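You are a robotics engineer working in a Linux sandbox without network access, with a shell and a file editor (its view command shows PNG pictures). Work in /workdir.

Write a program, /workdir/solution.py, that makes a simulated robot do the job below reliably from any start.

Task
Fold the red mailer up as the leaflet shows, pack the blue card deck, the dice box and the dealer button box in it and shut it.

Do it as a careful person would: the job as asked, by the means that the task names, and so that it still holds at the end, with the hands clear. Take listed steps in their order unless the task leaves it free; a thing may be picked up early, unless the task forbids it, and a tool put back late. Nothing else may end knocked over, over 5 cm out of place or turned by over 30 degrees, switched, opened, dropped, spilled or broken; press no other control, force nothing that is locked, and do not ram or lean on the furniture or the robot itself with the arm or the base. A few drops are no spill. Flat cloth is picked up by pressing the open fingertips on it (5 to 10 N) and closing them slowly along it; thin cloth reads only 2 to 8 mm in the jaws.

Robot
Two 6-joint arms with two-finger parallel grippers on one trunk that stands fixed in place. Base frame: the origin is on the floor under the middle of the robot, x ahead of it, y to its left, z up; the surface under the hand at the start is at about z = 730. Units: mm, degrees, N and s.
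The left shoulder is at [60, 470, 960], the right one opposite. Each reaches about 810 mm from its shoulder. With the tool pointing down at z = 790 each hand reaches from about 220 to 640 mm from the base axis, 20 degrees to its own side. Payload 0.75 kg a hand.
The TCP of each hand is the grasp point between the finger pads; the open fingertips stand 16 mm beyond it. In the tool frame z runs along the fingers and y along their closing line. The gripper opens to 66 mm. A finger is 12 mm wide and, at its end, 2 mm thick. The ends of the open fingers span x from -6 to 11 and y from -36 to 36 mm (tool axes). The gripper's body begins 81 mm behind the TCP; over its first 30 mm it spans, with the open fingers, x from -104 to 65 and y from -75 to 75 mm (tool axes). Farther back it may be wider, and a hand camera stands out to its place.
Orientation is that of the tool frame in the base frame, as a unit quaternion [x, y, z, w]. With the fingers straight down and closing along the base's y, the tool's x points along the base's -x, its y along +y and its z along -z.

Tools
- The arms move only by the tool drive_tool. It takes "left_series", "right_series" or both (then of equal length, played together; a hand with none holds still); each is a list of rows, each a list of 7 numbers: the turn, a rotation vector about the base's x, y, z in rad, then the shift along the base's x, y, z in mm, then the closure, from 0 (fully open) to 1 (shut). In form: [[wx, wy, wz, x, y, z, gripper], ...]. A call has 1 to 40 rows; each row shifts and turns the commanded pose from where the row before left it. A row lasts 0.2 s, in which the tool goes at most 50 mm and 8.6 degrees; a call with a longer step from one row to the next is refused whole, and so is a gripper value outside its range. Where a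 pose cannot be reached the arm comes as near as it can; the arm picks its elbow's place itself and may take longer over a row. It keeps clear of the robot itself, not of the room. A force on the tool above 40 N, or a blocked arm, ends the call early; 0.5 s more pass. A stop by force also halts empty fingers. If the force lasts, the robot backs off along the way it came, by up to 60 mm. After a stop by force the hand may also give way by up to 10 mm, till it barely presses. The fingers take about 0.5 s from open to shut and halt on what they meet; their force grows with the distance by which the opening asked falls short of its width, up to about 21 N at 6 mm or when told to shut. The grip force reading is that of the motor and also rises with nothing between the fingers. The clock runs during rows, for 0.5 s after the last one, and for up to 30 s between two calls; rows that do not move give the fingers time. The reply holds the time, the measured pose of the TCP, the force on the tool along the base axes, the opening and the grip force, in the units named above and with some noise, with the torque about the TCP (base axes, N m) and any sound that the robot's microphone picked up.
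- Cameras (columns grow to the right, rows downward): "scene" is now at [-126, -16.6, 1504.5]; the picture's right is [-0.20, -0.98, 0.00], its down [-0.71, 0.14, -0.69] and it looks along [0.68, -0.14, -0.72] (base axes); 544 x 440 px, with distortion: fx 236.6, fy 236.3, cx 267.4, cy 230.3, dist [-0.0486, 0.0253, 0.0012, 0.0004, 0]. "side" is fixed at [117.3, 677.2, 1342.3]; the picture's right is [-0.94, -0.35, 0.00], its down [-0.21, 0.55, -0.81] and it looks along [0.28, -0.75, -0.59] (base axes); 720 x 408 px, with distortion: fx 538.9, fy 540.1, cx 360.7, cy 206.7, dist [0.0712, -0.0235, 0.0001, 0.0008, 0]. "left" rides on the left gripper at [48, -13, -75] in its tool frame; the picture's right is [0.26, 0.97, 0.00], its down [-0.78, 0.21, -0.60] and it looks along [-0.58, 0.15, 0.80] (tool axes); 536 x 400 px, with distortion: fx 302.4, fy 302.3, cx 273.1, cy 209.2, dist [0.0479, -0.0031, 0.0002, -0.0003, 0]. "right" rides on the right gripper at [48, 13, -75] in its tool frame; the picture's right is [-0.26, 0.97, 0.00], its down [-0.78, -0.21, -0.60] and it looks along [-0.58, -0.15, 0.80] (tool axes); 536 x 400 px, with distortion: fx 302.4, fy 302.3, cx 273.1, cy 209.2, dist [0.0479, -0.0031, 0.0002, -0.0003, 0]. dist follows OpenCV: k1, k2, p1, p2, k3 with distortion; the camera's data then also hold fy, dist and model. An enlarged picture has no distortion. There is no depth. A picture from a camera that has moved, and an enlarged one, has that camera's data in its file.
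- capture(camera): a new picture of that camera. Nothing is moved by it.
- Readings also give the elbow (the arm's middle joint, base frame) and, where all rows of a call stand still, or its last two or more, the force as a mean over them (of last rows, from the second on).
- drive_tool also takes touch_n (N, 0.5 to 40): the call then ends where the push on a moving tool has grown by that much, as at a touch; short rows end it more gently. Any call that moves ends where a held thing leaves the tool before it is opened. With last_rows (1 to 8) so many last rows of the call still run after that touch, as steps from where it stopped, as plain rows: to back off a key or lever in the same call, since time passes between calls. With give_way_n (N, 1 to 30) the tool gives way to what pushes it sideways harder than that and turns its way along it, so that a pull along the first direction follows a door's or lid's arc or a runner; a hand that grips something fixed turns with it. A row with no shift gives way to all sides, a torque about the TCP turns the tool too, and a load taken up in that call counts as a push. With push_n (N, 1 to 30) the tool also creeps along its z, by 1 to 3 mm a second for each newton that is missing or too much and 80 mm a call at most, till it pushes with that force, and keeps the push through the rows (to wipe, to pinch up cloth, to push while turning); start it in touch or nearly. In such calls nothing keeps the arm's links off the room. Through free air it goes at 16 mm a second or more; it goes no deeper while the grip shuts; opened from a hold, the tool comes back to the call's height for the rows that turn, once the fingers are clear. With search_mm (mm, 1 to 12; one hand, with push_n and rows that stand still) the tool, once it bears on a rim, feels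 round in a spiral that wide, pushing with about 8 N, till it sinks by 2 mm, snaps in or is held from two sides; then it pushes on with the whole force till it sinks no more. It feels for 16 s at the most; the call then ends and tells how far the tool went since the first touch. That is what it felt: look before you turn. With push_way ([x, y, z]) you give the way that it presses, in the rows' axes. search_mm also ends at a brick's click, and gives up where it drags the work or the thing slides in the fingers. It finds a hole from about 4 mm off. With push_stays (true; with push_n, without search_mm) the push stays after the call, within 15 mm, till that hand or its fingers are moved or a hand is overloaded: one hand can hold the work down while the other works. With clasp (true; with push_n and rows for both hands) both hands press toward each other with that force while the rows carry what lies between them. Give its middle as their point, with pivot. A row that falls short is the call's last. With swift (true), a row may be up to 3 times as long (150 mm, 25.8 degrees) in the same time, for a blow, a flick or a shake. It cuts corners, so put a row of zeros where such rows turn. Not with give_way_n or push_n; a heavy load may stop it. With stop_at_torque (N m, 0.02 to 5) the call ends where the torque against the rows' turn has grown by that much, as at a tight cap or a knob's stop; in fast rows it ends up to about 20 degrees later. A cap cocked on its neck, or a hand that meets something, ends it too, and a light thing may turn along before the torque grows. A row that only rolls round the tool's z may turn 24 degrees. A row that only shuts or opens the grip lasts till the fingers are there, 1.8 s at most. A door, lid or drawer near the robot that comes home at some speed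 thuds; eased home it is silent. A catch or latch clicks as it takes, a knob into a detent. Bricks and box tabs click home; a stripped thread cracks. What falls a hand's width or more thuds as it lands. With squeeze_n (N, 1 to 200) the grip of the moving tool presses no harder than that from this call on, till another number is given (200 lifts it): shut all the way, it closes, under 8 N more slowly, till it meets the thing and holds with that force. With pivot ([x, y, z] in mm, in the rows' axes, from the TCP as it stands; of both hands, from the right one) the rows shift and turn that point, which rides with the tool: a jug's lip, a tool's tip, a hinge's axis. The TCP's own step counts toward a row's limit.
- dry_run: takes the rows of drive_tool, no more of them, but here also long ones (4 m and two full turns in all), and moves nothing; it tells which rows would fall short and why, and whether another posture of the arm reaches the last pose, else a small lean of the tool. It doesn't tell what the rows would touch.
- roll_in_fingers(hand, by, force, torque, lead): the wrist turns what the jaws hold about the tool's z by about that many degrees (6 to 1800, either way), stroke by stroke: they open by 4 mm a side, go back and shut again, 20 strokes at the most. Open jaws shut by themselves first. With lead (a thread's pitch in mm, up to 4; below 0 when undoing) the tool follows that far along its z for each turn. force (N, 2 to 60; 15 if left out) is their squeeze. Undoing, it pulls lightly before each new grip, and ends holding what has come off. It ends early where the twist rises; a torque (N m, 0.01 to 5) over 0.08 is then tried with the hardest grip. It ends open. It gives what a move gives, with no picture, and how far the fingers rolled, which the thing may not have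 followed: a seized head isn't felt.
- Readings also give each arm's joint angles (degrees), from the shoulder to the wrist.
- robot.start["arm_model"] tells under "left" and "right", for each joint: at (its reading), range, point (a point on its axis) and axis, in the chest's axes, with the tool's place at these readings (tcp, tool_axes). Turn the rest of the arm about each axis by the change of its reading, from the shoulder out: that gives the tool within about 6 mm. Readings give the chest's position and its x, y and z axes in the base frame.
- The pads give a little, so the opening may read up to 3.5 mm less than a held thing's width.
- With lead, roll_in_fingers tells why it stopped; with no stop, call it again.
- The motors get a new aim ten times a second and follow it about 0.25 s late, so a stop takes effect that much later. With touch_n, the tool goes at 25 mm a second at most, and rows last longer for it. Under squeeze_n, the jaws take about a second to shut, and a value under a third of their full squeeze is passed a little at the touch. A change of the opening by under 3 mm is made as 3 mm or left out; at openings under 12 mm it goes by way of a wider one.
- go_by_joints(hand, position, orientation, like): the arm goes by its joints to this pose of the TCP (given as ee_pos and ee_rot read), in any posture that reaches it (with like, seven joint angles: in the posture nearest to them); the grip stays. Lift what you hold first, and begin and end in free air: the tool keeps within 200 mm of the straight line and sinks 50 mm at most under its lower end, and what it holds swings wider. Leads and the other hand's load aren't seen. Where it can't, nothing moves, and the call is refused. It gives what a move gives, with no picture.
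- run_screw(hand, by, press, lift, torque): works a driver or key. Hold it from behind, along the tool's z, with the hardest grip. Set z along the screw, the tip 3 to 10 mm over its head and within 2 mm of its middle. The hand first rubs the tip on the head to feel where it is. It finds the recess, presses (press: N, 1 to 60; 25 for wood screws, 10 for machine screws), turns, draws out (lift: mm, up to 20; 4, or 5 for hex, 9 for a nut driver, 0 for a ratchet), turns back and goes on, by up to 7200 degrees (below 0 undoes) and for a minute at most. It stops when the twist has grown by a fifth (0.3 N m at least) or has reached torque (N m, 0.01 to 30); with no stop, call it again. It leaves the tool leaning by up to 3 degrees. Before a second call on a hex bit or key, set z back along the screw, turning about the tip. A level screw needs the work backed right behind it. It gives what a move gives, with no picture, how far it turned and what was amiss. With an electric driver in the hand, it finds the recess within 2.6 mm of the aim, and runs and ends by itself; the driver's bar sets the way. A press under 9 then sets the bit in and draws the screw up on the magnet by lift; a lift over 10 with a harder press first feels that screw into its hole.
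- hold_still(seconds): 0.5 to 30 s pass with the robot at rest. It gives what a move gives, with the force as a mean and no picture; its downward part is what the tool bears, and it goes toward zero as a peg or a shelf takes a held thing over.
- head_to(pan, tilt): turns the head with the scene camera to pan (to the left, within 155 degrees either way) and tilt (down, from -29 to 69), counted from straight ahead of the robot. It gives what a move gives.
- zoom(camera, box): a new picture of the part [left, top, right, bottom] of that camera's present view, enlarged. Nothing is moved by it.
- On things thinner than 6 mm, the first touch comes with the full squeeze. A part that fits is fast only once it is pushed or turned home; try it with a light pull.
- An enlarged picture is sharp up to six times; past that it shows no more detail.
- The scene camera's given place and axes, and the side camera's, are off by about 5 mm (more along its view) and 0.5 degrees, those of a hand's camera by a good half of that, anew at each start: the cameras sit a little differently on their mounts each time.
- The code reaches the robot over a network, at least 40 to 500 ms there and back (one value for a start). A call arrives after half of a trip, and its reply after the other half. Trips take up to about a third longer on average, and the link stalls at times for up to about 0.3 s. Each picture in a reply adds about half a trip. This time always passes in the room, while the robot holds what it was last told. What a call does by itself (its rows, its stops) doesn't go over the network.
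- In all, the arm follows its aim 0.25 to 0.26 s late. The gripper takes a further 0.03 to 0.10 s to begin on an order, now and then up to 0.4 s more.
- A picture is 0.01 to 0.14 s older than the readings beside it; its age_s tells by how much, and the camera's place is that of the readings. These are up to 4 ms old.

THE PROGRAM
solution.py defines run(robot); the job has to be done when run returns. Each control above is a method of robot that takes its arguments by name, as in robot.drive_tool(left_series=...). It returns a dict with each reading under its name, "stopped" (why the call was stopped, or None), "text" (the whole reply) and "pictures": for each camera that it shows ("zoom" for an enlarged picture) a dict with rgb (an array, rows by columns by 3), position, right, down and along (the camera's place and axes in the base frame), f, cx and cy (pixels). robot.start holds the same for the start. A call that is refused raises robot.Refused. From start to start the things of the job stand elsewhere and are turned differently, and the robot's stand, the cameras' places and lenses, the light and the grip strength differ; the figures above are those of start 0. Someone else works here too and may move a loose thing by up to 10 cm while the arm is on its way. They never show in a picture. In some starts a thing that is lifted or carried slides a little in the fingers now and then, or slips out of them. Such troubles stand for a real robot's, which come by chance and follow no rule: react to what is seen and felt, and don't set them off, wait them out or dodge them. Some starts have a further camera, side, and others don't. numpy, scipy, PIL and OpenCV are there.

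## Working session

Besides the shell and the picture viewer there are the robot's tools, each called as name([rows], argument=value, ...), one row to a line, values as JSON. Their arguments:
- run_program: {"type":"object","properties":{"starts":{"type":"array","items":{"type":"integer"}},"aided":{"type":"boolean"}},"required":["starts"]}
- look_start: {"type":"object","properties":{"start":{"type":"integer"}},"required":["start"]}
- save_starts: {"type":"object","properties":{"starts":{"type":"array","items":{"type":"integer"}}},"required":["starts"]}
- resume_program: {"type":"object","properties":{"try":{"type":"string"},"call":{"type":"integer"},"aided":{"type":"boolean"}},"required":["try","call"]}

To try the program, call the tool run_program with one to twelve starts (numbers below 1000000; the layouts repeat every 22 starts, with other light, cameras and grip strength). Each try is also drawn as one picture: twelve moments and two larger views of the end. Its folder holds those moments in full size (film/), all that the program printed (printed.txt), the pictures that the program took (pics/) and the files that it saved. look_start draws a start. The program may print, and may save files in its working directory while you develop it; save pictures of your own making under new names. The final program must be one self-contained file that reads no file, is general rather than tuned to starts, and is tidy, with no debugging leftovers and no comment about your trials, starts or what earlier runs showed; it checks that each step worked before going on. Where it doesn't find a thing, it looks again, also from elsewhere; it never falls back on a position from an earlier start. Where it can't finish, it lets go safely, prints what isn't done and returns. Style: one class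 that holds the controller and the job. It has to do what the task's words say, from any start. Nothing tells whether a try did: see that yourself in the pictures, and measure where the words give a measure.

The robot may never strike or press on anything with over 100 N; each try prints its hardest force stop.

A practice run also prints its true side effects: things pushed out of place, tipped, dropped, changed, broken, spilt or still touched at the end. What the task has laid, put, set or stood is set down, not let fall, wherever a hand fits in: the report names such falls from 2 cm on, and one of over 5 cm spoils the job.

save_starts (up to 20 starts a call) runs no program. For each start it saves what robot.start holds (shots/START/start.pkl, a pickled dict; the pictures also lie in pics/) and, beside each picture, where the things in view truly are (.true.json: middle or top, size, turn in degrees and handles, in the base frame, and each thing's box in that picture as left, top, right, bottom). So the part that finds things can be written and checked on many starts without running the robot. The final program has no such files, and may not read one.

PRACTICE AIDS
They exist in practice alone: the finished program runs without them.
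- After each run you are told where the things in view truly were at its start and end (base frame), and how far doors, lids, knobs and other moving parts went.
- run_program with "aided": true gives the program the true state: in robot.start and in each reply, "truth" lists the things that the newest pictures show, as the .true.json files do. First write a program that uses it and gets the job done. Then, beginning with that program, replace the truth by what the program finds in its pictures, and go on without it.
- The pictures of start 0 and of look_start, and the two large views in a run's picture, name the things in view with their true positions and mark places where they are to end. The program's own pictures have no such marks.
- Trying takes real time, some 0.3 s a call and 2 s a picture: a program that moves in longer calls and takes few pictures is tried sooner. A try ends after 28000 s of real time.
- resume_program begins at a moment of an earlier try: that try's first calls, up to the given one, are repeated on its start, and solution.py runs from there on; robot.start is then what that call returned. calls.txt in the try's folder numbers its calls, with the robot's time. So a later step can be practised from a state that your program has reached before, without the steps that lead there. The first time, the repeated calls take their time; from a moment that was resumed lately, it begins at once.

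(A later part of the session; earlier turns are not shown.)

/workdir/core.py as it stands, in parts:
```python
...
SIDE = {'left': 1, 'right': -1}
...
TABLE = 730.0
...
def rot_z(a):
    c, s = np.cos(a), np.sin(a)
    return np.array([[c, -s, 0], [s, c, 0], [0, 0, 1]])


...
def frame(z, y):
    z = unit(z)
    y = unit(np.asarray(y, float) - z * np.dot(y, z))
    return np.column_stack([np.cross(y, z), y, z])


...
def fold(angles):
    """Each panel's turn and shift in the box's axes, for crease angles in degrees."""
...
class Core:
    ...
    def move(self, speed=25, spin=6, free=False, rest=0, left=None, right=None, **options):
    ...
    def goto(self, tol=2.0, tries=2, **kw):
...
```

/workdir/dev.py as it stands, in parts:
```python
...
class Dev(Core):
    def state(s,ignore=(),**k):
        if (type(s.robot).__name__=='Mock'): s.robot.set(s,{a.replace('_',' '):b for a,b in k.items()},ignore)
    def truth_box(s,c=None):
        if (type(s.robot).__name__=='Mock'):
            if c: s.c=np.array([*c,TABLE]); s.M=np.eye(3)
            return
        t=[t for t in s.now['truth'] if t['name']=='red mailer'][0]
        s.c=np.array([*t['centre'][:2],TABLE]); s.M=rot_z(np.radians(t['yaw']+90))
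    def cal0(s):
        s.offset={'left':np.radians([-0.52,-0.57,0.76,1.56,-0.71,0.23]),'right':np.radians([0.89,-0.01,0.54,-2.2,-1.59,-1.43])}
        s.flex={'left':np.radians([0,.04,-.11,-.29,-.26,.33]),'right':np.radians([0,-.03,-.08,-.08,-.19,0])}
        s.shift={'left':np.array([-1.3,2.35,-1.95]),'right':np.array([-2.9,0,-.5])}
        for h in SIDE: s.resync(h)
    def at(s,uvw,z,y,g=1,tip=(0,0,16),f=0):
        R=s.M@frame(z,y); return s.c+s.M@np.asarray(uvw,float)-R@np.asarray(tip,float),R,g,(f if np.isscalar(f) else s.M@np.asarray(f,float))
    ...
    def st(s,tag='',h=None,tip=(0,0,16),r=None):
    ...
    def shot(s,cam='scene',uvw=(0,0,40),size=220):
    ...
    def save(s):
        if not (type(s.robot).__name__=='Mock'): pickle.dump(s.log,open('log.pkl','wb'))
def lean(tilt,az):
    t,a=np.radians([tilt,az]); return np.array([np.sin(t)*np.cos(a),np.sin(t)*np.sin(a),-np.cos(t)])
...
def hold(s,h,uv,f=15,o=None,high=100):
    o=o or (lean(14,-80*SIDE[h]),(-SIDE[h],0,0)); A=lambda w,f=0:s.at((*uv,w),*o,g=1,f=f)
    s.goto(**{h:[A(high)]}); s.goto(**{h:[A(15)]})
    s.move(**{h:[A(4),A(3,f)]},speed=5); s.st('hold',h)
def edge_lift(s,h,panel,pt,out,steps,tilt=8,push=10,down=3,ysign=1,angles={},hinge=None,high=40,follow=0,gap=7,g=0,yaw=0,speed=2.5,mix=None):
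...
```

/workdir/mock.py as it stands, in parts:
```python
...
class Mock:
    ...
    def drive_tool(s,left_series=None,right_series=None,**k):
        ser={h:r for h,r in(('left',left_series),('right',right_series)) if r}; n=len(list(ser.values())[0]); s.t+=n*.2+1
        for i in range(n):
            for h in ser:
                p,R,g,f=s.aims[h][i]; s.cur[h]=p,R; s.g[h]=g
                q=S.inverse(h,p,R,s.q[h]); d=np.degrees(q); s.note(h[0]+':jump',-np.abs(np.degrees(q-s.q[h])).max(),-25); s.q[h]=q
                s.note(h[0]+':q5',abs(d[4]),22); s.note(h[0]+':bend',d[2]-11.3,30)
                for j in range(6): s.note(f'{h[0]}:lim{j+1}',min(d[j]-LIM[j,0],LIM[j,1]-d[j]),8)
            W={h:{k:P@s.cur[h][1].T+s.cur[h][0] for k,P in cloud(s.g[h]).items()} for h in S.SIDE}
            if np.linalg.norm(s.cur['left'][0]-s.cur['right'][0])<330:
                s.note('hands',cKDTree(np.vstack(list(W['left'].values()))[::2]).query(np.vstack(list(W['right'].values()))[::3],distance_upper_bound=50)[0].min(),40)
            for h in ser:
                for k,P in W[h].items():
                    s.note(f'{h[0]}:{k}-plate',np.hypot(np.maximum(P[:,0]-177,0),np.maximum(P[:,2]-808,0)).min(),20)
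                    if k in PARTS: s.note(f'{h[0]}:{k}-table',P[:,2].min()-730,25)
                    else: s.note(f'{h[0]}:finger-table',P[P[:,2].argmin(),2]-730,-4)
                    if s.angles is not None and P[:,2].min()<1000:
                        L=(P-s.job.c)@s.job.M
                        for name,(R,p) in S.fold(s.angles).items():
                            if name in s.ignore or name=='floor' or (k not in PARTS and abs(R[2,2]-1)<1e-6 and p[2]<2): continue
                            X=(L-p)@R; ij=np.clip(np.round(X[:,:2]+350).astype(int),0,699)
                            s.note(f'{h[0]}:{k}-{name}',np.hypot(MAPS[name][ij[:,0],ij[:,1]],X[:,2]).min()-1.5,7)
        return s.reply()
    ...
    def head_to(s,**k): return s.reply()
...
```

```bash
cd /workdir
cat >> dev.py <<'E'
def drag(s,pts,c1,h1,f=10,speed=8,tilt=10):
    """pts: {hand:(u,v)}"""
    c0=s.c.copy(); h0=np.arctan2(s.M[1,0],s.M[0,0]); h1=np.radians(h1); c1=np.array([*c1,TABLE])
    def P(h,t,w,f=0):
        R=frame(lean(tilt,-75*SIDE[h]),(-SIDE[h],0,0)); p=c0+(c1-c0)*t**2+rot_z(h0+(h1-h0)*t)@[*pts[h],w]
        return p-R[:,2]*16,R,1,f
    s.goto(**{h:[P(h,0,100)] for h in pts}); s.goto(**{h:[P(h,0,15)] for h in pts})
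    s.move(**{h:[P(h,0,4),P(h,0,3,f)] for h in pts},speed=5); s.st('press',list(pts))
    n=int(max(np.linalg.norm(P(h,1,0)[0]-P(h,0,0)[0]) for h in pts)*1.15/speed)+2
    s.move(**{h:[P(h,t,3,f) for t in np.arange(1,n+1)/n] for h in pts},speed=50); s.truth_box(); 
    if type(s.robot).__name__=='Mock': cc,MM=c1,rot_z(h1)
    s.st('dragged',list(pts))
    s.move(**{h:[P(h,1,4),P(h,1,60)] for h in pts},speed=15)
    if type(s.robot).__name__=='Mock': s.c,s.M=cc,MM
E
cat > e13.py <<'E'
def run(robot):
    s=Dev(robot); s.cal0(); s.truth_box((312,-46)); robot.head_to(pan=0,tilt=58)
    drag(s,{'left':(93,70),'right':(-75,-80)},(345,0),90); s.truth_box(); s.st('up')
    s.shot('scene',size=330)
    s.save()
E
cat core.py dev.py e13.py > solution.py; python mock.py
```

```text
press      l[51,52,69,5,50,138] r[61,27,121,6,23,146] r:rail-plate=10
dragged    l[59,32,109,6,29,144] r[45,47,78,7,46,131] r:rail-plate=10
up         l[59,25,109,5,37,146] r[45,41,78,6,53,132] 
```

run_program(starts=[0], aided=true)

```text
start 0: the program ran to its end; ended at 18 s after 9 calls; force stops 0; side effects: none; picture: runs/018_start0/film.png
truly, at the start (base frame, mm): red mailer middle [312.0, -46.0, 731.0], turned -83.0 degrees; blue card deck middle [551.0, 270.0, 739.0], turned -101.0 degrees; red mailer inside top [316.0, -45.0, 733.0], turned -83.0 degrees; dice box middle [527.0, -207.0, 739.0], turned 27.0 degrees; dealer button box middle [532.0, -305.0, 738.0], turned 78.0 degrees; red mailer left back ear middle [388.0, 86.0, 731.0], turned to 0.0 degrees (shut 90.0, open 0.0); red mailer left outer wall middle [295.0, 86.0, 731.0], turned to -0.0 degrees (shut 90.0, open 0.0); red mailer left wall top middle [291.0, 123.0, 731.0], turned to 0.0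 degrees (shut 90.0, open 0.0); red mailer left inner wall middle [286.0, 159.0, 731.0], turned to 0.0 degrees (shut 90.0, open 0.0); red mailer back wall middle [404.0, -34.0, 731.0], turned to -0.0 degrees (shut 90.0, open 0.0); red mailer left front ear middle [206.0, 63.0, 731.0], turned to -0.0 degrees (shut 90.0, open 0.0); red mailer left lid wing middle [481.0, 89.0, 731.0], turned to 0.0 degrees (shut 90.0, open 0.0); red mailer right inner wall middle [338.0, -251.0, 731.0], turned to 0.0 degrees (shut 90.0, open 0.0); red mailer right wall top middle [333.0, -214.0, 731.0], turned to 0.0 degrees (shut 90.0, open 0.0); red mailer right back ear middle [418.0, -154.0, 731.0], turned to 0.0 degrees (shut 90.0, open 0.0); red mailer right outer wall middle [329.0, -177.0, 731.0], turned to -0.0 degrees (shut 90.0, open 0.0)
truly, at the end (base frame, mm): red mailer middle [231.0, -10.0, 731.0], turned -69.0 degrees; blue card deck middle [551.0, 270.0, 739.0], turned -101.0 degrees; red mailer inside top [234.0, -9.0, 733.0], turned -69.0 degrees; dice box middle [527.0, -207.0, 739.0], turned 27.0 degrees; dealer button box middle [532.0, -305.0, 738.0], turned 78.0 degrees; red mailer left back ear middle [273.0, 136.0, 732.0], turned to 0.2 degrees (shut 90.0, open 0.0); red mailer right lid wing middle [443.0, -50.0, 732.0], turned to 0.2 degrees (shut 90.0, open 0.0); red mailer right back ear middle [359.0, -91.0, 732.0], turned to 0.3 degrees (shut 90.0, open 0.0); red mailer left outer wall middle [183.0, 114.0, 732.0], turned to 0.0 degrees (shut 90.0, open 0.0); red mailer back wall middle [318.0, 23.0, 732.0], turned to 0.0 degrees (shut 90.0, open 0.0); red mailer left wall top middle [170.0, 149.0, 732.0], turned to 0.0 degrees (shut 90.0, open 0.0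); red mailer left lid wing middle [363.0, 160.0, 732.0], turned to 0.1 degrees (shut 90.0, open 0.0); red mailer left inner wall middle [157.0, 183.0, 732.0], turned to 0.0 degrees (shut 90.0, open 0.0); red mailer lid middle [403.0, 55.0, 732.0], turned to -0.0 degrees (shut 90.0, open 0.0); red mailer left front ear middle [102.0, 71.0, 732.0], turned to 0.1 degrees (shut 90.0, open 0.0); red mailer right outer wall middle [278.0, -134.0, 732.0], turned to 0.0 degrees (shut 90.0, open 0.0)
truly, parts that move: red mailer left back ear turns from 90 (shut) to 0 (open) degrees: 0 at the start, 0 to 0.2 on the way, 0.2 at the end; red mailer left outer wall turns from 90 (shut) to 0 (open) degrees: -0 at the start, -0 to -0 on the way, 0 at the end; red mailer left wall top turns from 90 (shut) to 0 (open) degrees: 0 at the start, 0 to 0 on the way, 0 at the end; red mailer left inner wall turns from 90 (shut) to 0 (open) degrees: 0 at the start, 0 to 0 on the way, 0 at the end; red mailer back wall turns from 90 (shut) to 0 (open) degrees: -0 at the start, -0 to -0 on the way, 0 at the end; red mailer left front ear turns from 90 (shut) to 0 (open) degrees: -0 at the start, -0 to 0.1 on the way, 0.1 at the end; red mailer left lid wing turns from 90 (shut) to 0 (open) degrees: 0 at the start, 0 to 0.1 on the way, 0.1 at the end; red mailer right inner wall turns from 90 (shut) to 0 (open) degrees: 0 at the start, 0 to 0 on the way, -0 at the end
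  !! ["right hand out of reach, approached as far as the arm can: row 4 (row 4: the arm would meet the robot's body; short by 8.0 mm and 0.0 degrees)"]
  !! ["right hand out of reach, approached as far as the arm can: row 1 (row 1: the arm would meet the robot's body; short by 7.0 mm and 0.0 degrees)"]
press      t=11 box [312.0, -46.0, 731.0] 7 tilt 0 l:[91.4 72.7  2.7] F[-3.6  6.7  3.2] w0 r:[-77.7 -84.5  18.5] F[-3.8 -3.7  5.5] w0   
  !! ["right hand out of reach, approached as far as the arm can: row 1 (row 1: the arm would meet the robot's body; short by 27.0 mm and 1.0 degrees)"]
dragged    t=12 box [312.0, -45.0, 732.0] 7 tilt 0 l:[91.  72.2  1.3] F[  6.8 -10.5   5.6] w0 r:[-77.8 -86.   18.4] F[-3.3 -2.8  4.8] w0   
up         t=17 box [231.0, -10.0, 731.0] 21 tilt 0  LBE=0.2 LFE=0.1 LW=0.1 RBE=0.3 RW=0.2
```

```bash
cd /workdir; sed -i 's/R=frame(lean(tilt,-75\*SIDE\[h\]),(-SIDE\[h\],0,0)); p=c0/R=frame(lean(tilt,-90*SIDE[h]),(0,1,0)); p=c0/' dev.py
sed -i "s/np.hypot(np.maximum(P\[:,0\]-177,0),np.maximum(P\[:,2\]-808,0)).min(),20)/np.hypot(np.maximum(P[:,0]-180,0),np.maximum(P[:,2]-835,0)).min(),12)/" mock.py
cat core.py dev.py e13.py > solution.py; python mock.py
```

```text
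press      l[50,53,67,8,53,45] r[60,28,120,12,24,49] r:cam-plate=0
dragged    l[58,33,108,10,31,49] r[44,48,76,9,49,39] r:cam-plate=0
up         l[58,25,108,8,39,51] r[44,42,76,9,55,40] 
```

run_program(starts=[0], aided=true)

```text
start 0: the program ran to its end; ended at 21 s after 10 calls; force stops 0; side effects: none; picture: runs/019_start0/film.png
truly, at the start (base frame, mm): red mailer middle [312.0, -46.0, 731.0], turned -83.0 degrees; blue card deck middle [551.0, 270.0, 739.0], turned -101.0 degrees; red mailer inside top [316.0, -45.0, 733.0], turned -83.0 degrees; dice box middle [527.0, -207.0, 739.0], turned 27.0 degrees; dealer button box middle [532.0, -305.0, 738.0], turned 78.0 degrees; red mailer left back ear middle [388.0, 86.0, 731.0], turned to 0.0 degrees (shut 90.0, open 0.0); red mailer left outer wall middle [295.0, 86.0, 731.0], turned to -0.0 degrees (shut 90.0, open 0.0); red mailer left wall top middle [291.0, 123.0, 731.0], turned to 0.0 degrees (shut 90.0, open 0.0); red mailer left inner wall middle [286.0, 159.0, 731.0], turned to 0.0 degrees (shut 90.0, open 0.0); red mailer back wall middle [404.0, -34.0, 731.0], turned to -0.0 degrees (shut 90.0, open 0.0); red mailer left front ear middle [206.0, 63.0, 731.0], turned to -0.0 degrees (shut 90.0, open 0.0); red mailer left lid wing middle [481.0, 89.0, 731.0], turned to 0.0 degrees (shut 90.0, open 0.0); red mailer right inner wall middle [338.0, -251.0, 731.0], turned to 0.0 degrees (shut 90.0, open 0.0); red mailer right wall top middle [333.0, -214.0, 731.0], turned to 0.0 degrees (shut 90.0, open 0.0); red mailer right back ear middle [418.0, -154.0, 731.0], turned to 0.0 degrees (shut 90.0, open 0.0); red mailer right outer wall middle [329.0, -177.0, 731.0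], turned to -0.0 degrees (shut 90.0, open 0.0)
truly, at the end (base frame, mm): red mailer middle [357.0, 10.0, 732.0], turned -18.0 degrees; blue card deck middle [554.0, 287.0, 739.0], turned -120.0 degrees; red mailer inside top [358.0, 14.0, 733.0], turned -18.0 degrees; dice box middle [580.0, -184.0, 739.0], turned -2.0 degrees; dealer button box middle [532.0, -305.0, 738.0], turned 78.0 degrees; red mailer right front ear middle [445.0, -114.0, 732.0], turned to 0.1 degrees (shut 90.0, open 0.0); red mailer left back ear middle [269.0, 134.0, 732.0], turned to 0.1 degrees (shut 90.0, open 0.0); red mailer left outer wall middle [230.0, 50.0, 732.0], turned to 0.0 degrees (shut 90.0, open 0.0); red mailer right outer wall middle [483.0, -30.0, 732.0], turned to 0.0 degrees (shut 90.0, open 0.0); red mailer left wall top middle [195.0, 62.0, 732.0], turned to 0.0 degrees (shut 90.0, open 0.0); red mailer right wall top middle [519.0, -41.0, 732.0], turned to 0.1 degrees (shut 90.0, open 0.0); red mailer front wall middle [329.0, -78.0, 732.0], turned to 0.0 degrees (shut 90.0, open 0.0); red mailer back wall middle [385.0, 99.0, 732.0], turned to -0.0 degrees (shut 90.0, open 0.0); red mailer left inner wall middle [160.0, 73.0, 732.0], turned to 0.0 degrees (shut 90.0, open 0.0); red mailer right inner wall middle [554.0, -52.0, 732.0], turned to 0.0 degrees (shut 90.0, open 0.0); red mailer left lid wing middle [305.0, 220.0, 732.0], turned to 0.1 degrees (shut 90.0, open 0.0)
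truly, parts that move: red mailer left back ear turns from 90 (shut) to 0 (open) degrees: 0 at the start, 0 to 0.1 on the way, 0.1 at the end; red mailer left outer wall turns from 90 (shut) to 0 (open) degrees: -0 at the start, -0 to -0 on the way, 0 at the end; red mailer left wall top turns from 90 (shut) to 0 (open) degrees: 0 at the start, 0 to 0 on the way, 0 at the end; red mailer left inner wall turns from 90 (shut) to 0 (open) degrees: 0 at the start, 0 to 0 on the way, 0 at the end; red mailer back wall turns from 90 (shut) to 0 (open) degrees: -0 at the start, -0 to -0 on the way, -0 at the end; red mailer left front ear turns from 90 (shut) to 0 (open) degrees: -0 at the start, -0 to -0 on the way, -0 at the end; red mailer left lid wing turns from 90 (shut) to 0 (open) degrees: 0 at the start, 0 to 0.1 on the way, 0.1 at the end; red mailer right inner wall turns from 90 (shut) to 0 (open) degrees: 0 at the start, 0 to 0 on the way, 0 at the end
press      t=11 box [312.0, -46.0, 731.0] 7 tilt 0 l:[92.7 69.9  0.6] F[-3.9  5.5 12. ] w0 r:[-76.2 -81.3   2.1] F[-2.7 -1.9 11.3] w0   
dragged    t=17 box [356.0, 9.0, 731.0] 72 tilt 0 l:[ 58.3 100.3   1.5] F[-2.4 -7.8  1.2] w0 r:[-61.7 -90.4   3.6] F[-11.6   7.3  15.1] w0  LBE=0.1 LW=0.1 RFE=0.1 RT=0.1 
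up         t=19 box [357.0, 10.0, 732.0] 72 tilt 0  LBE=0.1 LW=0.1 RFE=0.1 RT=0.1
```

```bash
cd /workdir
cat >> dev.py <<'E'
def chain_angles(back,s,rest={}):
    """natural lid/tuck angles with a push at s mm beyond the lid hinge"""
    el=lambda a:min(a,.42*a+6.5); inv=lambda e,r:max(e+r,(e-6.5)/.42)
    a={'back':back,'lid':0,'tuck':0}
    for _ in range(4):
        F=el(back)*190/(s+68*np.cos(np.radians(a['lid']+(a['tuck'] if s>114.5 else 0)))) if s>0 else 0
        a['lid']=inv(max(F*s,0)/174,rest.get('lid',0)); a['tuck']=inv(max(F*(s-114.5),0)/165,rest.get('tuck',0))
    return a
def push_path(s,h,keys,side,v=0,ysign=1,g=0,flat=False):
    """keys: (panel,angles,u,tilt,fn,ft); side=+1 hand on +u side"""
    out=[]
    for panel,ang,u,tilt,fn,ft in keys:
        R,p=fold(ang)[panel]; z=lean(tilt,90+90*side)
        y=(0,ysign,0) if flat else np.cross(z,[0,1,0])*side*ysign
        tip=(0,0,16) if flat else (0,-33*(1-g)*ysign,16)
        out.append(s.at(R@[u,v,-1.5]+p,z,y,g,tip,R@np.array([-side*ft,0,fn])))
    return out
E
cat > e14.py <<'E'
def run(robot):
    s=Dev(robot); s.cal0(); s.truth_box((312,-46)); robot.head_to(pan=0,tilt=58)
    drag(s,{'left':(93,70),'right':(-75,-80)},(335,0),97,f=15); s.truth_box()
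    if type(robot).__name__=='Mock': s.c[:2]=340,0; s.M=rot_z(np.pi/2)
    s.state()
    s.move(right=[s.at((-130,0,130),lean(0,0),(1,0,0),0)])
    hold(s,'left',(40,30),24,o=(lean(25,180),(0,1,0))); s.truth_box()
    edge_lift(s,'right','front',(-126,30),(-1,0),(10,20,30,40),tilt=5,push=9,down=8,follow=.6,ysign=YS)
    s.move(left=[s.at((60,30,130),lean(25,180),(0,1,0),1)],right=[s.at((-130,30,130),lean(0,0),(YS,0,0),0)]); s.st('front'); s.truth_box()
    s.move(left=[s.at((310,0,100),lean(0,0),(-YL,0,0),0)]); s.shot('scene',size=330)
    hold(s,'right',(-15,0),24,o=(lean(36,0),(0,-1,0))); s.truth_box()
    edge_lift(s,'left','tuck',(303,0),(1,0),(10,20,30,40),tilt=5,push=13,down=8,follow=.6,ysign=YL)
    s.move(left=[s.at((330,0,50),lean(0,0),(-YL,0,0),0,tip=(0,-33*YL,16))]); s.st('tuck')
    s.shot('scene',size=330)
    s.save()
YS=1;YL=1
E
for a in 1 -1; do sed -i "s/^YS=.*/YS=$a;YL=$a/" e14.py; cat core.py dev.py e14.py > solution.py; python mock.py; echo; done
```

```text
press      l[50,53,67,8,53,45] r[60,28,120,12,24,49] r:cam-plate=0
dragged    l[61,33,109,10,30,53] r[45,49,74,9,50,40] r:cam-plate=0 l:cam-plate=10
hold       l[54,38,103,39,24,110] r[51,23,94,0,63,51] l:cam-plate=10
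in         l[54,38,103,39,24,110] r[55,37,99,4,40,52] 
lift10     l[54,38,103,39,24,110] r[57,38,93,-1,49,57] hands=32
lift20     l[54,38,103,39,24,110] r[58,41,87,-4,58,61] hands=20
lift30     l[54,38,103,39,24,110] r[60,44,80,-7,68,63] hands=7
lift40     l[54,38,103,39,24,110] r[62,48,71,-9,77,65] hands=2
rel        l[54,38,103,39,24,110] r[60,44,78,-10,74,64] hands=1
front      l[52,19,105,25,39,125] r[54,20,99,0,61,54] hands=30
hold       l[30,8,124,0,47,-150] r[50,42,100,68,24,79] 
in         l[33,25,124,9,28,-155] r[50,42,100,68,24,79] 
lift10     l[36,25,121,-1,34,-143] r[50,42,100,68,24,79] 
lift20     l[39,26,118,-8,41,-134] r[50,42,100,68,24,79] 
lift30     l[42,28,114,-13,48,-128] r[50,42,100,68,24,79] 
lift40     l[45,30,109,-16,56,-124] r[50,42,100,68,24,79] 
rel        l[43,28,113,-17,54,-125] r[50,42,100,68,24,79] 
tuck       l[32,16,125,0,38,-148] r[50,42,100,68,24,79] 

press      l[50,53,67,8,53,45] r[60,28,120,12,24,49] r:cam-plate=0
dragged    l[61,33,109,10,30,53] r[45,49,74,9,50,40] r:cam-plate=0 l:cam-plate=10
hold       l[54,38,103,39,24,110] r[51,23,94,0,63,51] l:cam-plate=10
in         l[54,38,103,39,24,110] r[55,37,99,4,40,-128] 
lift10     l[54,38,103,39,24,110] r[57,38,93,-1,49,-123] hands=32
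lift20     l[54,38,103,39,24,110] r[58,41,87,-4,58,-119] hands=20
lift30     l[54,38,103,39,24,110] r[60,44,80,-7,68,-117] hands=7
lift40     l[54,38,103,39,24,110] r[62,48,71,-9,77,-115] hands=2
rel        l[54,38,103,39,24,110] r[60,44,78,-10,74,-116] hands=1
front      l[52,19,105,25,39,125] r[54,20,99,0,61,-126] hands=30
hold       l[30,8,124,0,47,30] r[50,42,100,68,24,79] 
in         l[33,25,124,9,28,25] r[50,42,100,68,24,79] 
lift10     l[36,25,121,-1,34,37] r[50,42,100,68,24,79] 
lift20     l[39,26,118,-8,41,46] r[50,42,100,68,24,79] 
lift30     l[42,28,114,-13,48,52] r[50,42,100,68,24,79] 
lift40     l[45,30,109,-16,56,56] r[50,42,100,68,24,79] 
rel        l[43,28,113,-17,54,55] r[50,42,100,68,24,79] 
tuck       l[32,16,125,0,38,32] r[50,42,100,68,24,79] 
```

```bash
cd /workdir; sed -i "s/^YS=.*/YS=1;YL=-1/; s/hold(s,'left',(40,30),24,o=(lean(25,180)/hold(s,'left',(46,10),24,o=(lean(36,180)/; s/(-126,30),(-1,0),(10,20,30,40),tilt=5,push=9,down=8,follow=.6/(-126,25),(-1,0),(10,20,28,35),tilt=5,push=9,down=8,follow=.55/; s/s.at((60,30,130),lean(25,180)/s.at((90,10,130),lean(36,180)/" e14.py; cat core.py dev.py e14.py > solution.py; python mock.py | head -10
```

```text
press      l[50,53,67,8,53,45] r[60,28,120,12,24,49] r:cam-plate=0
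dragged    l[61,33,109,10,30,53] r[45,49,74,9,50,40] r:cam-plate=0 l:cam-plate=10
hold       l[48,39,107,77,24,68] r[51,23,94,0,63,51] l:cam-plate=10
in         l[48,39,107,77,24,68] r[55,37,98,4,41,51] 
lift10     l[48,39,107,77,24,68] r[56,39,93,0,49,56] 
lift20     l[48,39,107,77,24,68] r[58,41,87,-4,57,60] 
lift28     l[48,39,107,77,24,68] r[59,43,82,-6,64,62] hands=37
lift35     l[48,39,107,77,24,68] r[60,45,77,-8,71,63] hands=27
rel        l[48,39,107,77,24,68] r[59,42,82,-8,68,63] hands=29
front      l[43,17,114,51,34,94] r[54,20,99,0,61,54] 
```

run_program(starts=[0], aided=true)

```text
start 0: the program ran to its end; ended at 94 s after 48 calls; force stops 0; side effects: mo box is still touched; picture: runs/020_start0/film.png
truly, at the start (base frame, mm): red mailer middle [312.0, -46.0, 731.0], turned -83.0 degrees; blue card deck middle [551.0, 270.0, 739.0], turned -101.0 degrees; red mailer inside top [316.0, -45.0, 733.0], turned -83.0 degrees; dice box middle [527.0, -207.0, 739.0], turned 27.0 degrees; dealer button box middle [532.0, -305.0, 738.0], turned 78.0 degrees; red mailer left back ear middle [388.0, 86.0, 731.0], turned to 0.0 degrees (shut 90.0, open 0.0); red mailer left outer wall middle [295.0, 86.0, 731.0], turned to -0.0 degrees (shut 90.0, open 0.0); red mailer left wall top middle [291.0, 123.0, 731.0], turned to 0.0 degrees (shut 90.0, open 0.0); red mailer left inner wall middle [286.0, 159.0, 731.0], turned to 0.0 degrees (shut 90.0, open 0.0); red mailer back wall middle [404.0, -34.0, 731.0], turned to -0.0 degrees (shut 90.0, open 0.0); red mailer left front ear middle [206.0, 63.0, 731.0], turned to -0.0 degrees (shut 90.0, open 0.0); red mailer left lid wing middle [481.0, 89.0, 731.0], turned to 0.0 degrees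 (shut 90.0, open 0.0); red mailer right inner wall middle [338.0, -251.0, 731.0], turned to 0.0 degrees (shut 90.0, open 0.0); red mailer right wall top middle [333.0, -214.0, 731.0], turned to 0.0 degrees (shut 90.0, open 0.0); red mailer right back ear middle [418.0, -154.0, 731.0], turned to 0.0 degrees (shut 90.0, open 0.0); red mailer right outer wall middle [329.0, -177.0, 731.0], turned to -0.0 degrees (shut 90.0, open 0.0)
truly, at the end (base frame, mm): red mailer middle [351.0, 25.0, 731.0], turned -10.0 degrees; blue card deck middle [553.0, 286.0, 739.0], turned -120.0 degrees; red mailer inside top [352.0, 29.0, 733.0], turned -10.0 degrees; dice box middle [582.0, -182.0, 739.0], turned -3.0 degrees; dealer button box middle [532.0, -305.0, 738.0], turned 78.0 degrees; red mailer tuck flap middle [401.0, 293.0, 733.0], turned to 3.0 degrees (shut 90.0, open 0.0); red mailer front wall middle [334.0, -66.0, 735.0], turned to 6.0 degrees (shut 90.0, open 0.0); red mailer back wall middle [368.0, 117.0, 732.0], turned to 0.2 degrees (shut 90.0, open 0.0); red mailer lid middle [385.0, 207.0, 732.0], turned to -0.3 degrees (shut 90.0, open 0.0); red mailer right outer wall middle [481.0, 1.0, 731.0], turned to 0.0 degrees (shut 90.0, open 0.0); red mailer left outer wall middle [221.0, 49.0, 731.0], turned to 0.0 degrees (shut 90.0, open 0.0); red mailer right front ear middle [454.0, -87.0, 735.0], turned to 0.1 degrees (shut 90.0, open 0.0); red mailer left front ear middle [215.0, -43.0, 735.0], turned to 0.4 degrees (shut 90.0, open 0.0); red mailer right back ear middle [487.0, 93.0, 732.0], turned to 0.1 degrees (shut 90.0, open 0.0); red mailer left back ear middle [248.0, 137.0, 732.0], turned to 0.2 degrees (shut 90.0, open 0.0); red mailer left lid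 wing middle [274.0, 227.0, 732.0], turned to 0.1 degrees (shut 90.0, open 0.0)
truly, parts that move: red mailer left back ear turns from 90 (shut) to 0 (open) degrees: 0 at the start, 0 to 0.2 on the way, 0.2 at the end; red mailer left outer wall turns from 90 (shut) to 0 (open) degrees: -0 at the start, -0 to 0.5 on the way, 0 at the end; red mailer left wall top turns from 90 (shut) to 0 (open) degrees: 0 at the start, 0 to 0 on the way, -0 at the end; red mailer left inner wall turns from 90 (shut) to 0 (open) degrees: 0 at the start, 0 to 0 on the way, 0 at the end; red mailer back wall turns from 90 (shut) to 0 (open) degrees: -0 at the start, -0 to 2.8 on the way, 0.2 at the end; red mailer left front ear turns from 90 (shut) to 0 (open) degrees: -0 at the start, -0 to 0.5 on the way, 0.4 at the end; red mailer left lid wing turns from 90 (shut) to 0 (open) degrees: 0 at the start, 0 to 0.1 on the way, 0.1 at the end; red mailer right inner wall turns from 90 (shut) to 0 (open) degrees: 0 at the start, 0 to 0 on the way, 0 at the end
101.6   1.5] F[-0.8 -6.4  5. ] w0 r:[-69.3 -84.5   3.1] F[-13.3   7.8  19. ] w0  LBE=0.1 LW=0.1 RFE=0.2 
hold       t=32 box [353.0, 17.0, 731.0] 79 tilt 0 l:[46.9  7.   2. ] F[ 4.8  2.9 28.8] w0  LBE=0.1 LW=0.1 RBE=0.1 RW=0.1 
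in         t=42 box [353.0, 17.0, 731.0] 80 tilt 0 r:[-128.1   25.8   -0.8] F[-10.5   2.1   8.8] w66  LBE=0.1 LFE=0.5 LW=0.1 RBE=0.1 RFE=0.1 
lift10     t=44 box [353.0, 17.0, 732.0] 80 tilt 0 r:[-127.    25.7    9.2] F[-18.4   3.9   2.1] w66  B=0.1 F=8.0 LBE=0.1 LFE=0.5 LW=0.1 RBE=0.1 RFE=0.1 
lift20     t=46 box [353.0, 17.0, 733.0] 80 tilt 2 r:[-126.    25.2   18.7] F[-21.4   6.2   1.8] w66  B=1.6 F=11.6 LBE=0.1 LFE=0.5 LO=0.3 LW=0.1 RBE=0.1 RFE=0.1 RO=0.1 
lift28     t=48 box [353.0, 17.0, 734.0] 80 tilt 3 r:[-124.2   25.4   26. ] F[-23.1   5.9   4. ] w66  B=2.8 F=14.8 LBE=0.1 LFE=0.5 LO=0.5 LW=0.1 RBE=0.1 RFE=0.1 RO=0.4 
lift35     t=49 box [354.0, 17.0, 733.0] 80 tilt 2 r:[-120.4   25.1   34.1] F[-24.2   6.6   2.5] w66  B=1.8 F=24.7 LBE=0.1 LFE=0.5 LO=0.5 LW=0.1 RBE=0.1 RFE=0.1 RO=0.4 
rel        t=51 box [354.0, 17.0, 731.0] 79 tilt 0 r:[-136.6   23.1   42.3] F[12.2 -3.9 -3.9] w66  F=6.0 LBE=0.1 LFE=0.4 LO=0.5 LW=0.1 RBE=0.1 RFE=0.1 RO=0.2 
front      t=53 box [350.0, 23.0, 732.0] 79 tilt 0  F=6.0 LBE=0.2 LFE=0.4 LW=0.1 RBE=0.1 RFE=0.1 RW=0.1 
hold       t=70 box [351.0, 25.0, 731.0] 80 tilt 0 r:[-13.5  -2.6   3.7] F[-13.6   4.2  33.1] w0  F=6.0 LBE=0.2 LFE=0.4 RBE=0.1 RFE=0.1 
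in         t=80 box [351.0, 25.0, 731.0] 80 tilt 0 l:[305.    0.2  -2.2] F[13.7  5.6  6. ] w66  F=6.0 LFE=0.4 LW=0.1 RBE=0.1 RFE=0.1 RW=0.1 
lift10     t=83 box [351.0, 25.0, 731.0] 80 tilt 0 l:[305.1  -0.5  10.9] F[13.   0.7 -5.1] w66  B=1.1 F=6.0 LFE=0.4 LID=2.5 LW=0.1 RBE=0.1 RFE=0.1 RW=0.1 TK=0.2 
lift20     t=85 box [351.0, 25.0, 731.0] 80 tilt 0 l:[304.1  -0.2  19.8] F[16.2  8.1  3.4] w66  B=0.9 F=6.0 LFE=0.4 LID=4.1 LW=0.1 RBE=0.1 RFE=0.1 RW=0.1 TK=5.2 
lift30     t=87 box [351.0, 25.0, 731.0] 80 tilt 0 l:[302.2  -0.1  27.1] F[16.8  7.9  4.5] w66  B=0.1 F=6.0 LFE=0.4 LID=5.6 LW=0.1 RBE=0.1 RFE=0.1 RW=0.1 TK=10.7 
lift40     t=89 box [351.0, 25.0, 731.0] 80 tilt 0 l:[299.6  -0.7  35.5] F[18.9  9.1  4.4] w66  F=6.0 LFE=0.4 LID=6.2 LW=0.1 RBE=0.1 RFE=0.1 RW=0.1 TK=17.5 
rel        t=91 box [351.0, 25.0, 731.0] 80 tilt 0 l:[309.8   0.5  44.2] F[-4.5 -7.9 -3.9] w66  B=0.2 F=6.0 LFE=0.4 LID=-0.3 LW=0.1 RBE=0.1 RFE=0.1 RW=0.1 TK=3.0 
tuck       t=93 box [351.0, 25.0, 731.0] 80 tilt 0  B=0.2 F=6.0 LBE=0.2 LFE=0.4 LID=-0.3 LW=0.1 RBE=0.1 RFE=0.1 TK=3.0
```

```bash
cd /workdir; sed -i 's/np.cross(z,\[0,1,0\])\*side\*ysign/-np.cross(z,[0,1,0])*side*ysign/' dev.py
cat > e15.py <<'E'
def M(a,k=14): return k*min(a,.42*a+6.5)
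def run(robot):
    s=Dev(robot); s.cal0(); s.truth_box((345,0)); MOCK=type(robot).__name__=='Mock'
    if MOCK: s.M=rot_z(np.radians(85))
    s.state()
    drag(s,{'left':(93,60),'right':(-90,-50)},(340,0),92,f=15); s.truth_box()
    s.move(right=[s.at((-130,0,130),lean(0,0),(1,0,0),0)])
    ho=(lean(38,175),(0,1,0))
    hold(s,'left',(28,0),24,o=ho); s.truth_box()
    edge_lift(s,'right','front',(-126,25),(-1,0),(12,24,36),tilt=5,push=9,down=8,follow=.5,ysign=1)
    P=lambda *k,g=0:push_path(s,'right',k,-1,v=25,g=g)
    T=lambda u,w,tilt,f=0:s.at((u,25,w),lean(tilt,0),(1,0,0),0,(0,-33,16),f)
    s.goto(right=[T(-145,40,50)]); s.goto(right=[T(-140,8,52)])
    s.move(right=[T(-138,1,52),T(-136,0,52,5),T(-114,0,52,(3,0,-5))],speed=4); s.st('under','right',(0,-33,16))
    K=lambda a,tilt,ft=.4,r=52:('front',{'front':a},-59-r,tilt,M(a)/r,ft*M(a)/r)
    s.move(right=P(K(20,52,0),K(35,52,0),K(50,50,0)),speed=6); s.st('50','right',(0,-33,16))
    s.move(right=P(K(70,45),K(90,35)),speed=6); s.st('90','right',(0,-33,16))
    s.move(right=P(K(105,30),g=.6)+P(K(120,25,.7),g=1),speed=6); s.st('120','right')
    s.shot('scene',size=200)
    s.move(left=[s.at((28,0,4),*ho),s.at((120,0,100),*ho)]); s.st('free','right')
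    s.move(right=P(K(135,15,.6),K(150,10,.5),g=1),speed=6); s.st('150','right')
    s.shot('scene',size=200)
    s.move(right=P(K(135,15,0),('front',{'front':110},-111,20,0,0),('front',{'front':70},-111,25,0,0),g=1),speed=10); s.st('back','right')
    s.move(right=[s.at((-120,25,130),lean(10,0),(1,0,0),1)]); s.st('done'); s.save()
E
cat core.py dev.py e15.py > solution.py; python mock.py; head -14 runs/020_start0/calls.txt | cut -c1-100
```

```text
press      l[55,34,107,11,32,46] r[46,42,89,10,42,39] 
dragged    l[58,33,107,10,31,49] r[46,43,87,10,43,39] 
hold       l[47,42,102,75,27,72] r[50,24,93,0,63,48] l:d405-table=20
in         l[47,42,102,75,27,72] r[54,38,98,5,41,49] 
lift12     l[47,42,102,75,27,72] r[56,39,92,-1,50,54] 
lift24     l[47,42,102,75,27,72] r[58,41,86,-5,59,58] hands=30
lift36     l[47,42,102,75,27,72] r[60,44,78,-7,69,61] hands=16
rel        l[47,42,102,75,27,72] r[58,41,83,-8,66,60] hands=18
under      l[47,42,102,75,27,72] r[38,36,123,108,42,-64] hands=40 r:rail-table=25
50         l[47,42,102,75,27,72] r[41,29,120,99,37,-49] 
90         l[47,42,102,75,27,72] r[50,29,107,55,28,2] hands=38
120        l[47,42,102,75,27,72] r[53,33,101,32,30,26] 
free       l[38,19,119,62,35,78] r[53,33,101,32,30,26] l:d405-table=20
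150        l[38,19,119,62,35,78] r[58,42,83,8,47,52] 
back       l[38,19,119,62,35,78] r[49,28,109,37,29,17] 
done       l[38,19,119,62,35,78] r[50,18,103,8,52,43] 
1 1.4 s head_to
2 4.7 s drive_tool
3 6.0 s drive_tool
4 7.6 s drive_tool
5 8.8 s drive_tool
6 10.2 s drive_tool
7 12.2 s drive_tool
8 18.9 s drive_tool
9 21.2 s drive_tool
10 23.2 s drive_tool
11 26.9 s drive_tool
12 28.1 s drive_tool
13 29.8 s drive_tool
14 32.3 s drive_tool
```

resume_program(try="020_start0", call=9, aided=true)

```text
start 0: the program ran to its end; ended at 101 s after 41 calls; force stops 1, the hardest at 40 N; side effects: mo box front is still touched; mo box left inner is still touched; picture: runs/021_start0/film.png
truly, at the start (base frame, mm): red mailer middle [312.0, -46.0, 731.0], turned -83.0 degrees; blue card deck middle [551.0, 270.0, 739.0], turned -101.0 degrees; red mailer inside top [316.0, -45.0, 733.0], turned -83.0 degrees; dice box middle [527.0, -207.0, 739.0], turned 27.0 degrees; dealer button box middle [532.0, -305.0, 738.0], turned 78.0 degrees; red mailer left back ear middle [388.0, 86.0, 731.0], turned to 0.0 degrees (shut 90.0, open 0.0); red mailer left outer wall middle [295.0, 86.0, 731.0], turned to -0.0 degrees (shut 90.0, open 0.0); red mailer left wall top middle [291.0, 123.0, 731.0], turned to 0.0 degrees (shut 90.0, open 0.0); red mailer left inner wall middle [286.0, 159.0, 731.0], turned to 0.0 degrees (shut 90.0, open 0.0); red mailer back wall middle [404.0, -34.0, 731.0], turned to -0.0 degrees (shut 90.0, open 0.0); red mailer left front ear middle [206.0, 63.0, 731.0], turned to -0.0 degrees (shut 90.0, open 0.0); red mailer left lid wing middle [481.0, 89.0, 731.0], turned to 0.0 degrees (shut 90.0, open 0.0); red mailer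 right inner wall middle [338.0, -251.0, 731.0], turned to 0.0 degrees (shut 90.0, open 0.0); red mailer right wall top middle [333.0, -214.0, 731.0], turned to 0.0 degrees (shut 90.0, open 0.0); red mailer right back ear middle [418.0, -154.0, 731.0], turned to 0.0 degrees (shut 90.0, open 0.0); red mailer right outer wall middle [329.0, -177.0, 731.0], turned to -0.0 degrees (shut 90.0, open 0.0)
truly, at the end (base frame, mm): red mailer middle [358.0, -51.0, 828.0], turned -10.0 degrees; blue card deck middle [569.0, 290.0, 739.0], turned -128.0 degrees; red mailer inside top [359.0, -47.0, 829.0], turned -10.0 degrees; dice box middle [582.0, -182.0, 739.0], turned -3.0 degrees; dealer button box middle [532.0, -305.0, 738.0], turned 78.0 degrees; red mailer front wall middle [333.0, -111.0, 876.0], turned to 60.0 degrees (shut 90.0, open 0.0); red mailer left front ear middle [219.0, -91.0, 840.0], turned to 0.3 degrees (shut 90.0, open 0.0); red mailer lid middle [404.0, 121.0, 780.0], turned to 1.4 degrees (shut 90.0, open 0.0); red mailer back wall middle [381.0, 36.0, 803.0], turned to 1.0 degrees (shut 90.0, open 0.0); red mailer left outer wall middle [236.0, -32.0, 783.0], turned to -12.5 degrees (shut 90.0, open 0.0); red mailer right front ear middle [447.0, -131.0, 911.0], turned to 0.2 degrees (shut 90.0, open 0.0); red mailer left lid wing middle [298.0, 140.0, 748.0], turned to 1.2 degrees (shut 90.0, open 0.0); red mailer tuck flap middle [425.0, 204.0, 759.0], turned to 0.6 degrees (shut 90.0, open 0.0); red mailer right lid wing middle [509.0, 103.0, 813.0], turned to 0.2 degrees (shut 90.0, open 0.0); red mailer left back ear middle [267.0, 55.0, 769.0], turned to 1.2 degrees (shut 90.0, open 0.0); red mailer right back ear middle [495.0, 14.0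, 839.0], turned to 0.3 degrees (shut 90.0, open 0.0)
truly, parts that move: red mailer left back ear turns from 90 (shut) to 0 (open) degrees: 0 at the start, 0 to 2 on the way, 1.2 at the end; red mailer left outer wall turns from 90 (shut) to 0 (open) degrees: -0 at the start, -12.7 to 2.2 on the way, -12.5 at the end; red mailer left wall top turns from 90 (shut) to 0 (open) degrees: 0 at the start, 0 to 0 on the way, -0 at the end; red mailer left inner wall turns from 90 (shut) to 0 (open) degrees: 0 at the start, 0 to 0 on the way, -0 at the end; red mailer back wall turns from 90 (shut) to 0 (open) degrees: -0 at the start, -0 to 11.1 on the way, 1 at the end; red mailer left front ear turns from 90 (shut) to 0 (open) degrees: -0 at the start, -0 to 0.5 on the way, 0.3 at the end; red mailer left lid wing turns from 90 (shut) to 0 (open) degrees: 0 at the start, 0 to 1.2 on the way, 1.2 at the end; red mailer right inner wall turns from 90 (shut) to 0 (open) degrees: 0 at the start, 0 to 0 on the way, 0 at the end
59.9  0.8] F[ 6.7  7.1 17.8] w0 r:[-89.5 -49.5   2.8] F[-1.8  2.7 17.1] w0  LBE=0.1 LFE=0.5 LW=0.1 RFE=0.2 
dragged    t=34 box [349.0, 11.0, 731.0] 84 tilt 0 l:[81.3 65.1  1.3] F[ 9.1 -2.5 13.8] w0 r:[-91.6 -47.9   2.5] F[ 6.8 -2.6  6.9] w0  LBE=0.1 LW=0.1 RFE=0.2 RO=0.1 
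hold       t=52 box [349.0, 8.0, 731.0] 84 tilt 0 l:[26.7  1.4  2.7] F[ 7.4  6.5 29.3] w0  LBE=0.1 LFE=0.5 RBE=0.2 RFE=0.2 
in         t=60 box [349.0, 8.0, 731.0] 84 tilt 0 r:[-128.    23.1   -0.9] F[-11.    0.4   7.6] w66  LBE=0.1 LFE=0.5 RBE=0.2 RFE=0.2 
lift12     t=62 box [349.0, 8.0, 731.0] 84 tilt 0 r:[-125.9   23.2   12.8] F[-19.9   6.3   1.8] w66  F=11.3 LBE=0.1 LFE=0.5 RBE=0.2 RFE=0.2 
lift24     t=65 box [349.0, 8.0, 731.0] 84 tilt 0 r:[-123.1   23.1   25.4] F[-21.6   7.2   2.3] w66  F=22.4 LBE=0.1 LFE=0.5 RBE=0.2 RFE=0.2 
lift36     t=67 box [349.0, 8.0, 731.0] 84 tilt 0 r:[-116.7   23.    36.8] F[-22.1   7.9   4.6] w66  F=33.4 LBE=0.1 LFE=0.5 RBE=0.2 RFE=0.2 
rel        t=69 box [349.0, 8.0, 731.0] 84 tilt 0 r:[-132.    23.2   44.3] F[10.9 -4.6 -5.2] w66  F=11.6 LBE=0.1 LFE=0.5 RBE=0.2 RFE=0.2 
  !! ['stopped in row 8 (right hand): the force on the tool passed its limit at 40 N (the readings are from after the stop); the commanded pose is now the measured one']
under      t=81 box [349.0, 8.0, 731.0] 84 tilt 0 r:[-133.5   22.3    0.7] F[ 1.4 -0.1 -0.5] w66  F=11.6 LBE=0.1 LFE=0.4 RBE=0.2 RFE=0.2 
50         t=84 box [350.0, 8.0, 738.0] 84 tilt 7 r:[-93.6  25.8  40.4] F[-5.8 -0.1 -9.6] w66  B=6.8 F=32.5 LBE=0.1 LFE=0.4 LO=0.7 RBE=0.2 RFE=0.2 RO=0.6 
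90         t=87 box [354.0, 12.0, 743.0] 81 tilt 11 r:[-68.   27.6  45.1] F[-18.3   5.6   2.4] w66  B=11.1 F=45.7 LBE=0.1 LFE=0.4 LID=0.1 LO=1.5 RBE=0.2 RFE=0.2 RO=1.6 
120        t=89 box [352.0, 35.0, 736.0] 80 tilt 2 r:[-42.   33.8  29.7] F[-8.3  3.7  3.1] w2  B=1.2 F=62.8 LBE=1.7 LFE=0.4 LID=0.2 LO=1.8 RBE=0.3 RFE=0.2 RO=-0.3 
free       t=93 box [351.0, 37.0, 736.0] 81 tilt 2 r:[-41.1  35.1  29.3] F[-6.5  2.5  3.7] w2  B=0.8 F=63.3 LBE=2.0 LFE=0.5 LID=0.2 LO=2.2 RBE=0.3 RFE=0.2 RO=-0.3 RW=0.2 
150        t=95 box [353.0, 53.0, 731.0] 84 tilt 0 r:[-19.6  28.5  24.2] F[-12.8   4.7  21.8] w2  F=78.4 LBE=1.2 LFE=0.3 LO=0.1 RBE=0.3 RFE=0.2 
back       t=99 box [349.0, -3.0, 749.0] 84 tilt 8 r:[-80.6  26.5  47.9] F[ 8.3 -4.2 -5.8] w2  B=3.5 F=56.7 LBE=1.2 LFE=0.3 LID=2.8 RBE=0.3 RFE=0.2 RW=0.2 
done       t=100 box [358.0, -50.0, 828.0] 80 tilt 24  B=1.0 F=59.9 LBE=1.2 LFE=0.3 LID=1.4 LO=-12.7 LW=1.2 RBE=0.3 RFE=0.2 RW=0.2 TK=0.6
```

```bash
cd /workdir
sed -n 20,30p runs/021_start0/calls.txt | cut -c1-60; python - <<'E'
import pickle,numpy as np
np.set_printoptions(precision=1,suppress=True,linewidth=200)
L=pickle.load(open('/workdir/runs/021_start0/log.pkl','rb'))
for l in L:
    if l[0]=='move' and 69<l[3]['clock']<85:
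        r=l[3]; print(r['clock'],len(list(l[1].values())[0]),'aim',l[2]['right'][0][0],'cmd',l[2]['right'][1][0],'ee',r['right_ee_pos'],r['right_wrist_force'],r['right_joint angles'])
E
```

```text
20 42.3 s drive_tool
21 43.5 s drive_tool
22 44.8 s drive_tool
23 46.5 s drive_tool
24 47.8 s drive_tool
25 49.0 s drive_tool
26 51.5 s drive_tool
27 53.2 s drive_tool
28 54.5 s drive_tool
29 55.7 s drive_tool
30 57.0 s drive_tool
74.7 26 aim [ 309.9 -124.7  805.6] cmd [ 322.6 -120.2  823.7] ee [322.4, -123.5, 813.6] [5.6, 2.2, -6.6] [38.3, 24.7, 0.0, 130.3, 115.3, 37.3, -58.9]
75.9 2 aim [ 310.3 -121.   773.9] cmd [ 328.9 -115.   786.6] ee [325.1, -118.3, 782.3] [-4.1, -3.1, 5.1] [38.4, 32.0, 0.0, 128.6, 122.8, 41.5, -67.7]
77.2 2 aim [ 310.3 -121.   773.9] cmd [ 325.5 -121.2  782.7] ee [323.3, -122.3, 778.4] [0.9, 1.6, 3.8] [37.8, 32.7, 0.0, 129.3, 123.2, 42.6, -68.8]
78.5 2 aim [ 310.3 -121.   773.9] cmd [ 331.  -112.   796.4] ee [325.5, -116.6, 781.2] [-1.3, -1.0, -6.2] [38.6, 32.5, 0.0, 128.5, 123.8, 41.9, -68.4]
80.9 9 aim [313.  -95.1 765.9] cmd [326.8 -88.1 774.6] ee [327.7, -113.4, 773.0] [0.2, 1.4, -0.5] [38.9, 34.1, 0.0, 127.3, 124.5, 41.5, -68.1]
84.2 12 aim [315.3 -73.5 805.9] cmd [328.7 -55.2 841.8] ee [326.3, -72.6, 812.8] [-0.5, -5.8, -9.6] [44.3, 28.6, 0.0, 121.8, 115.7, 33.3, -52.4]
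```

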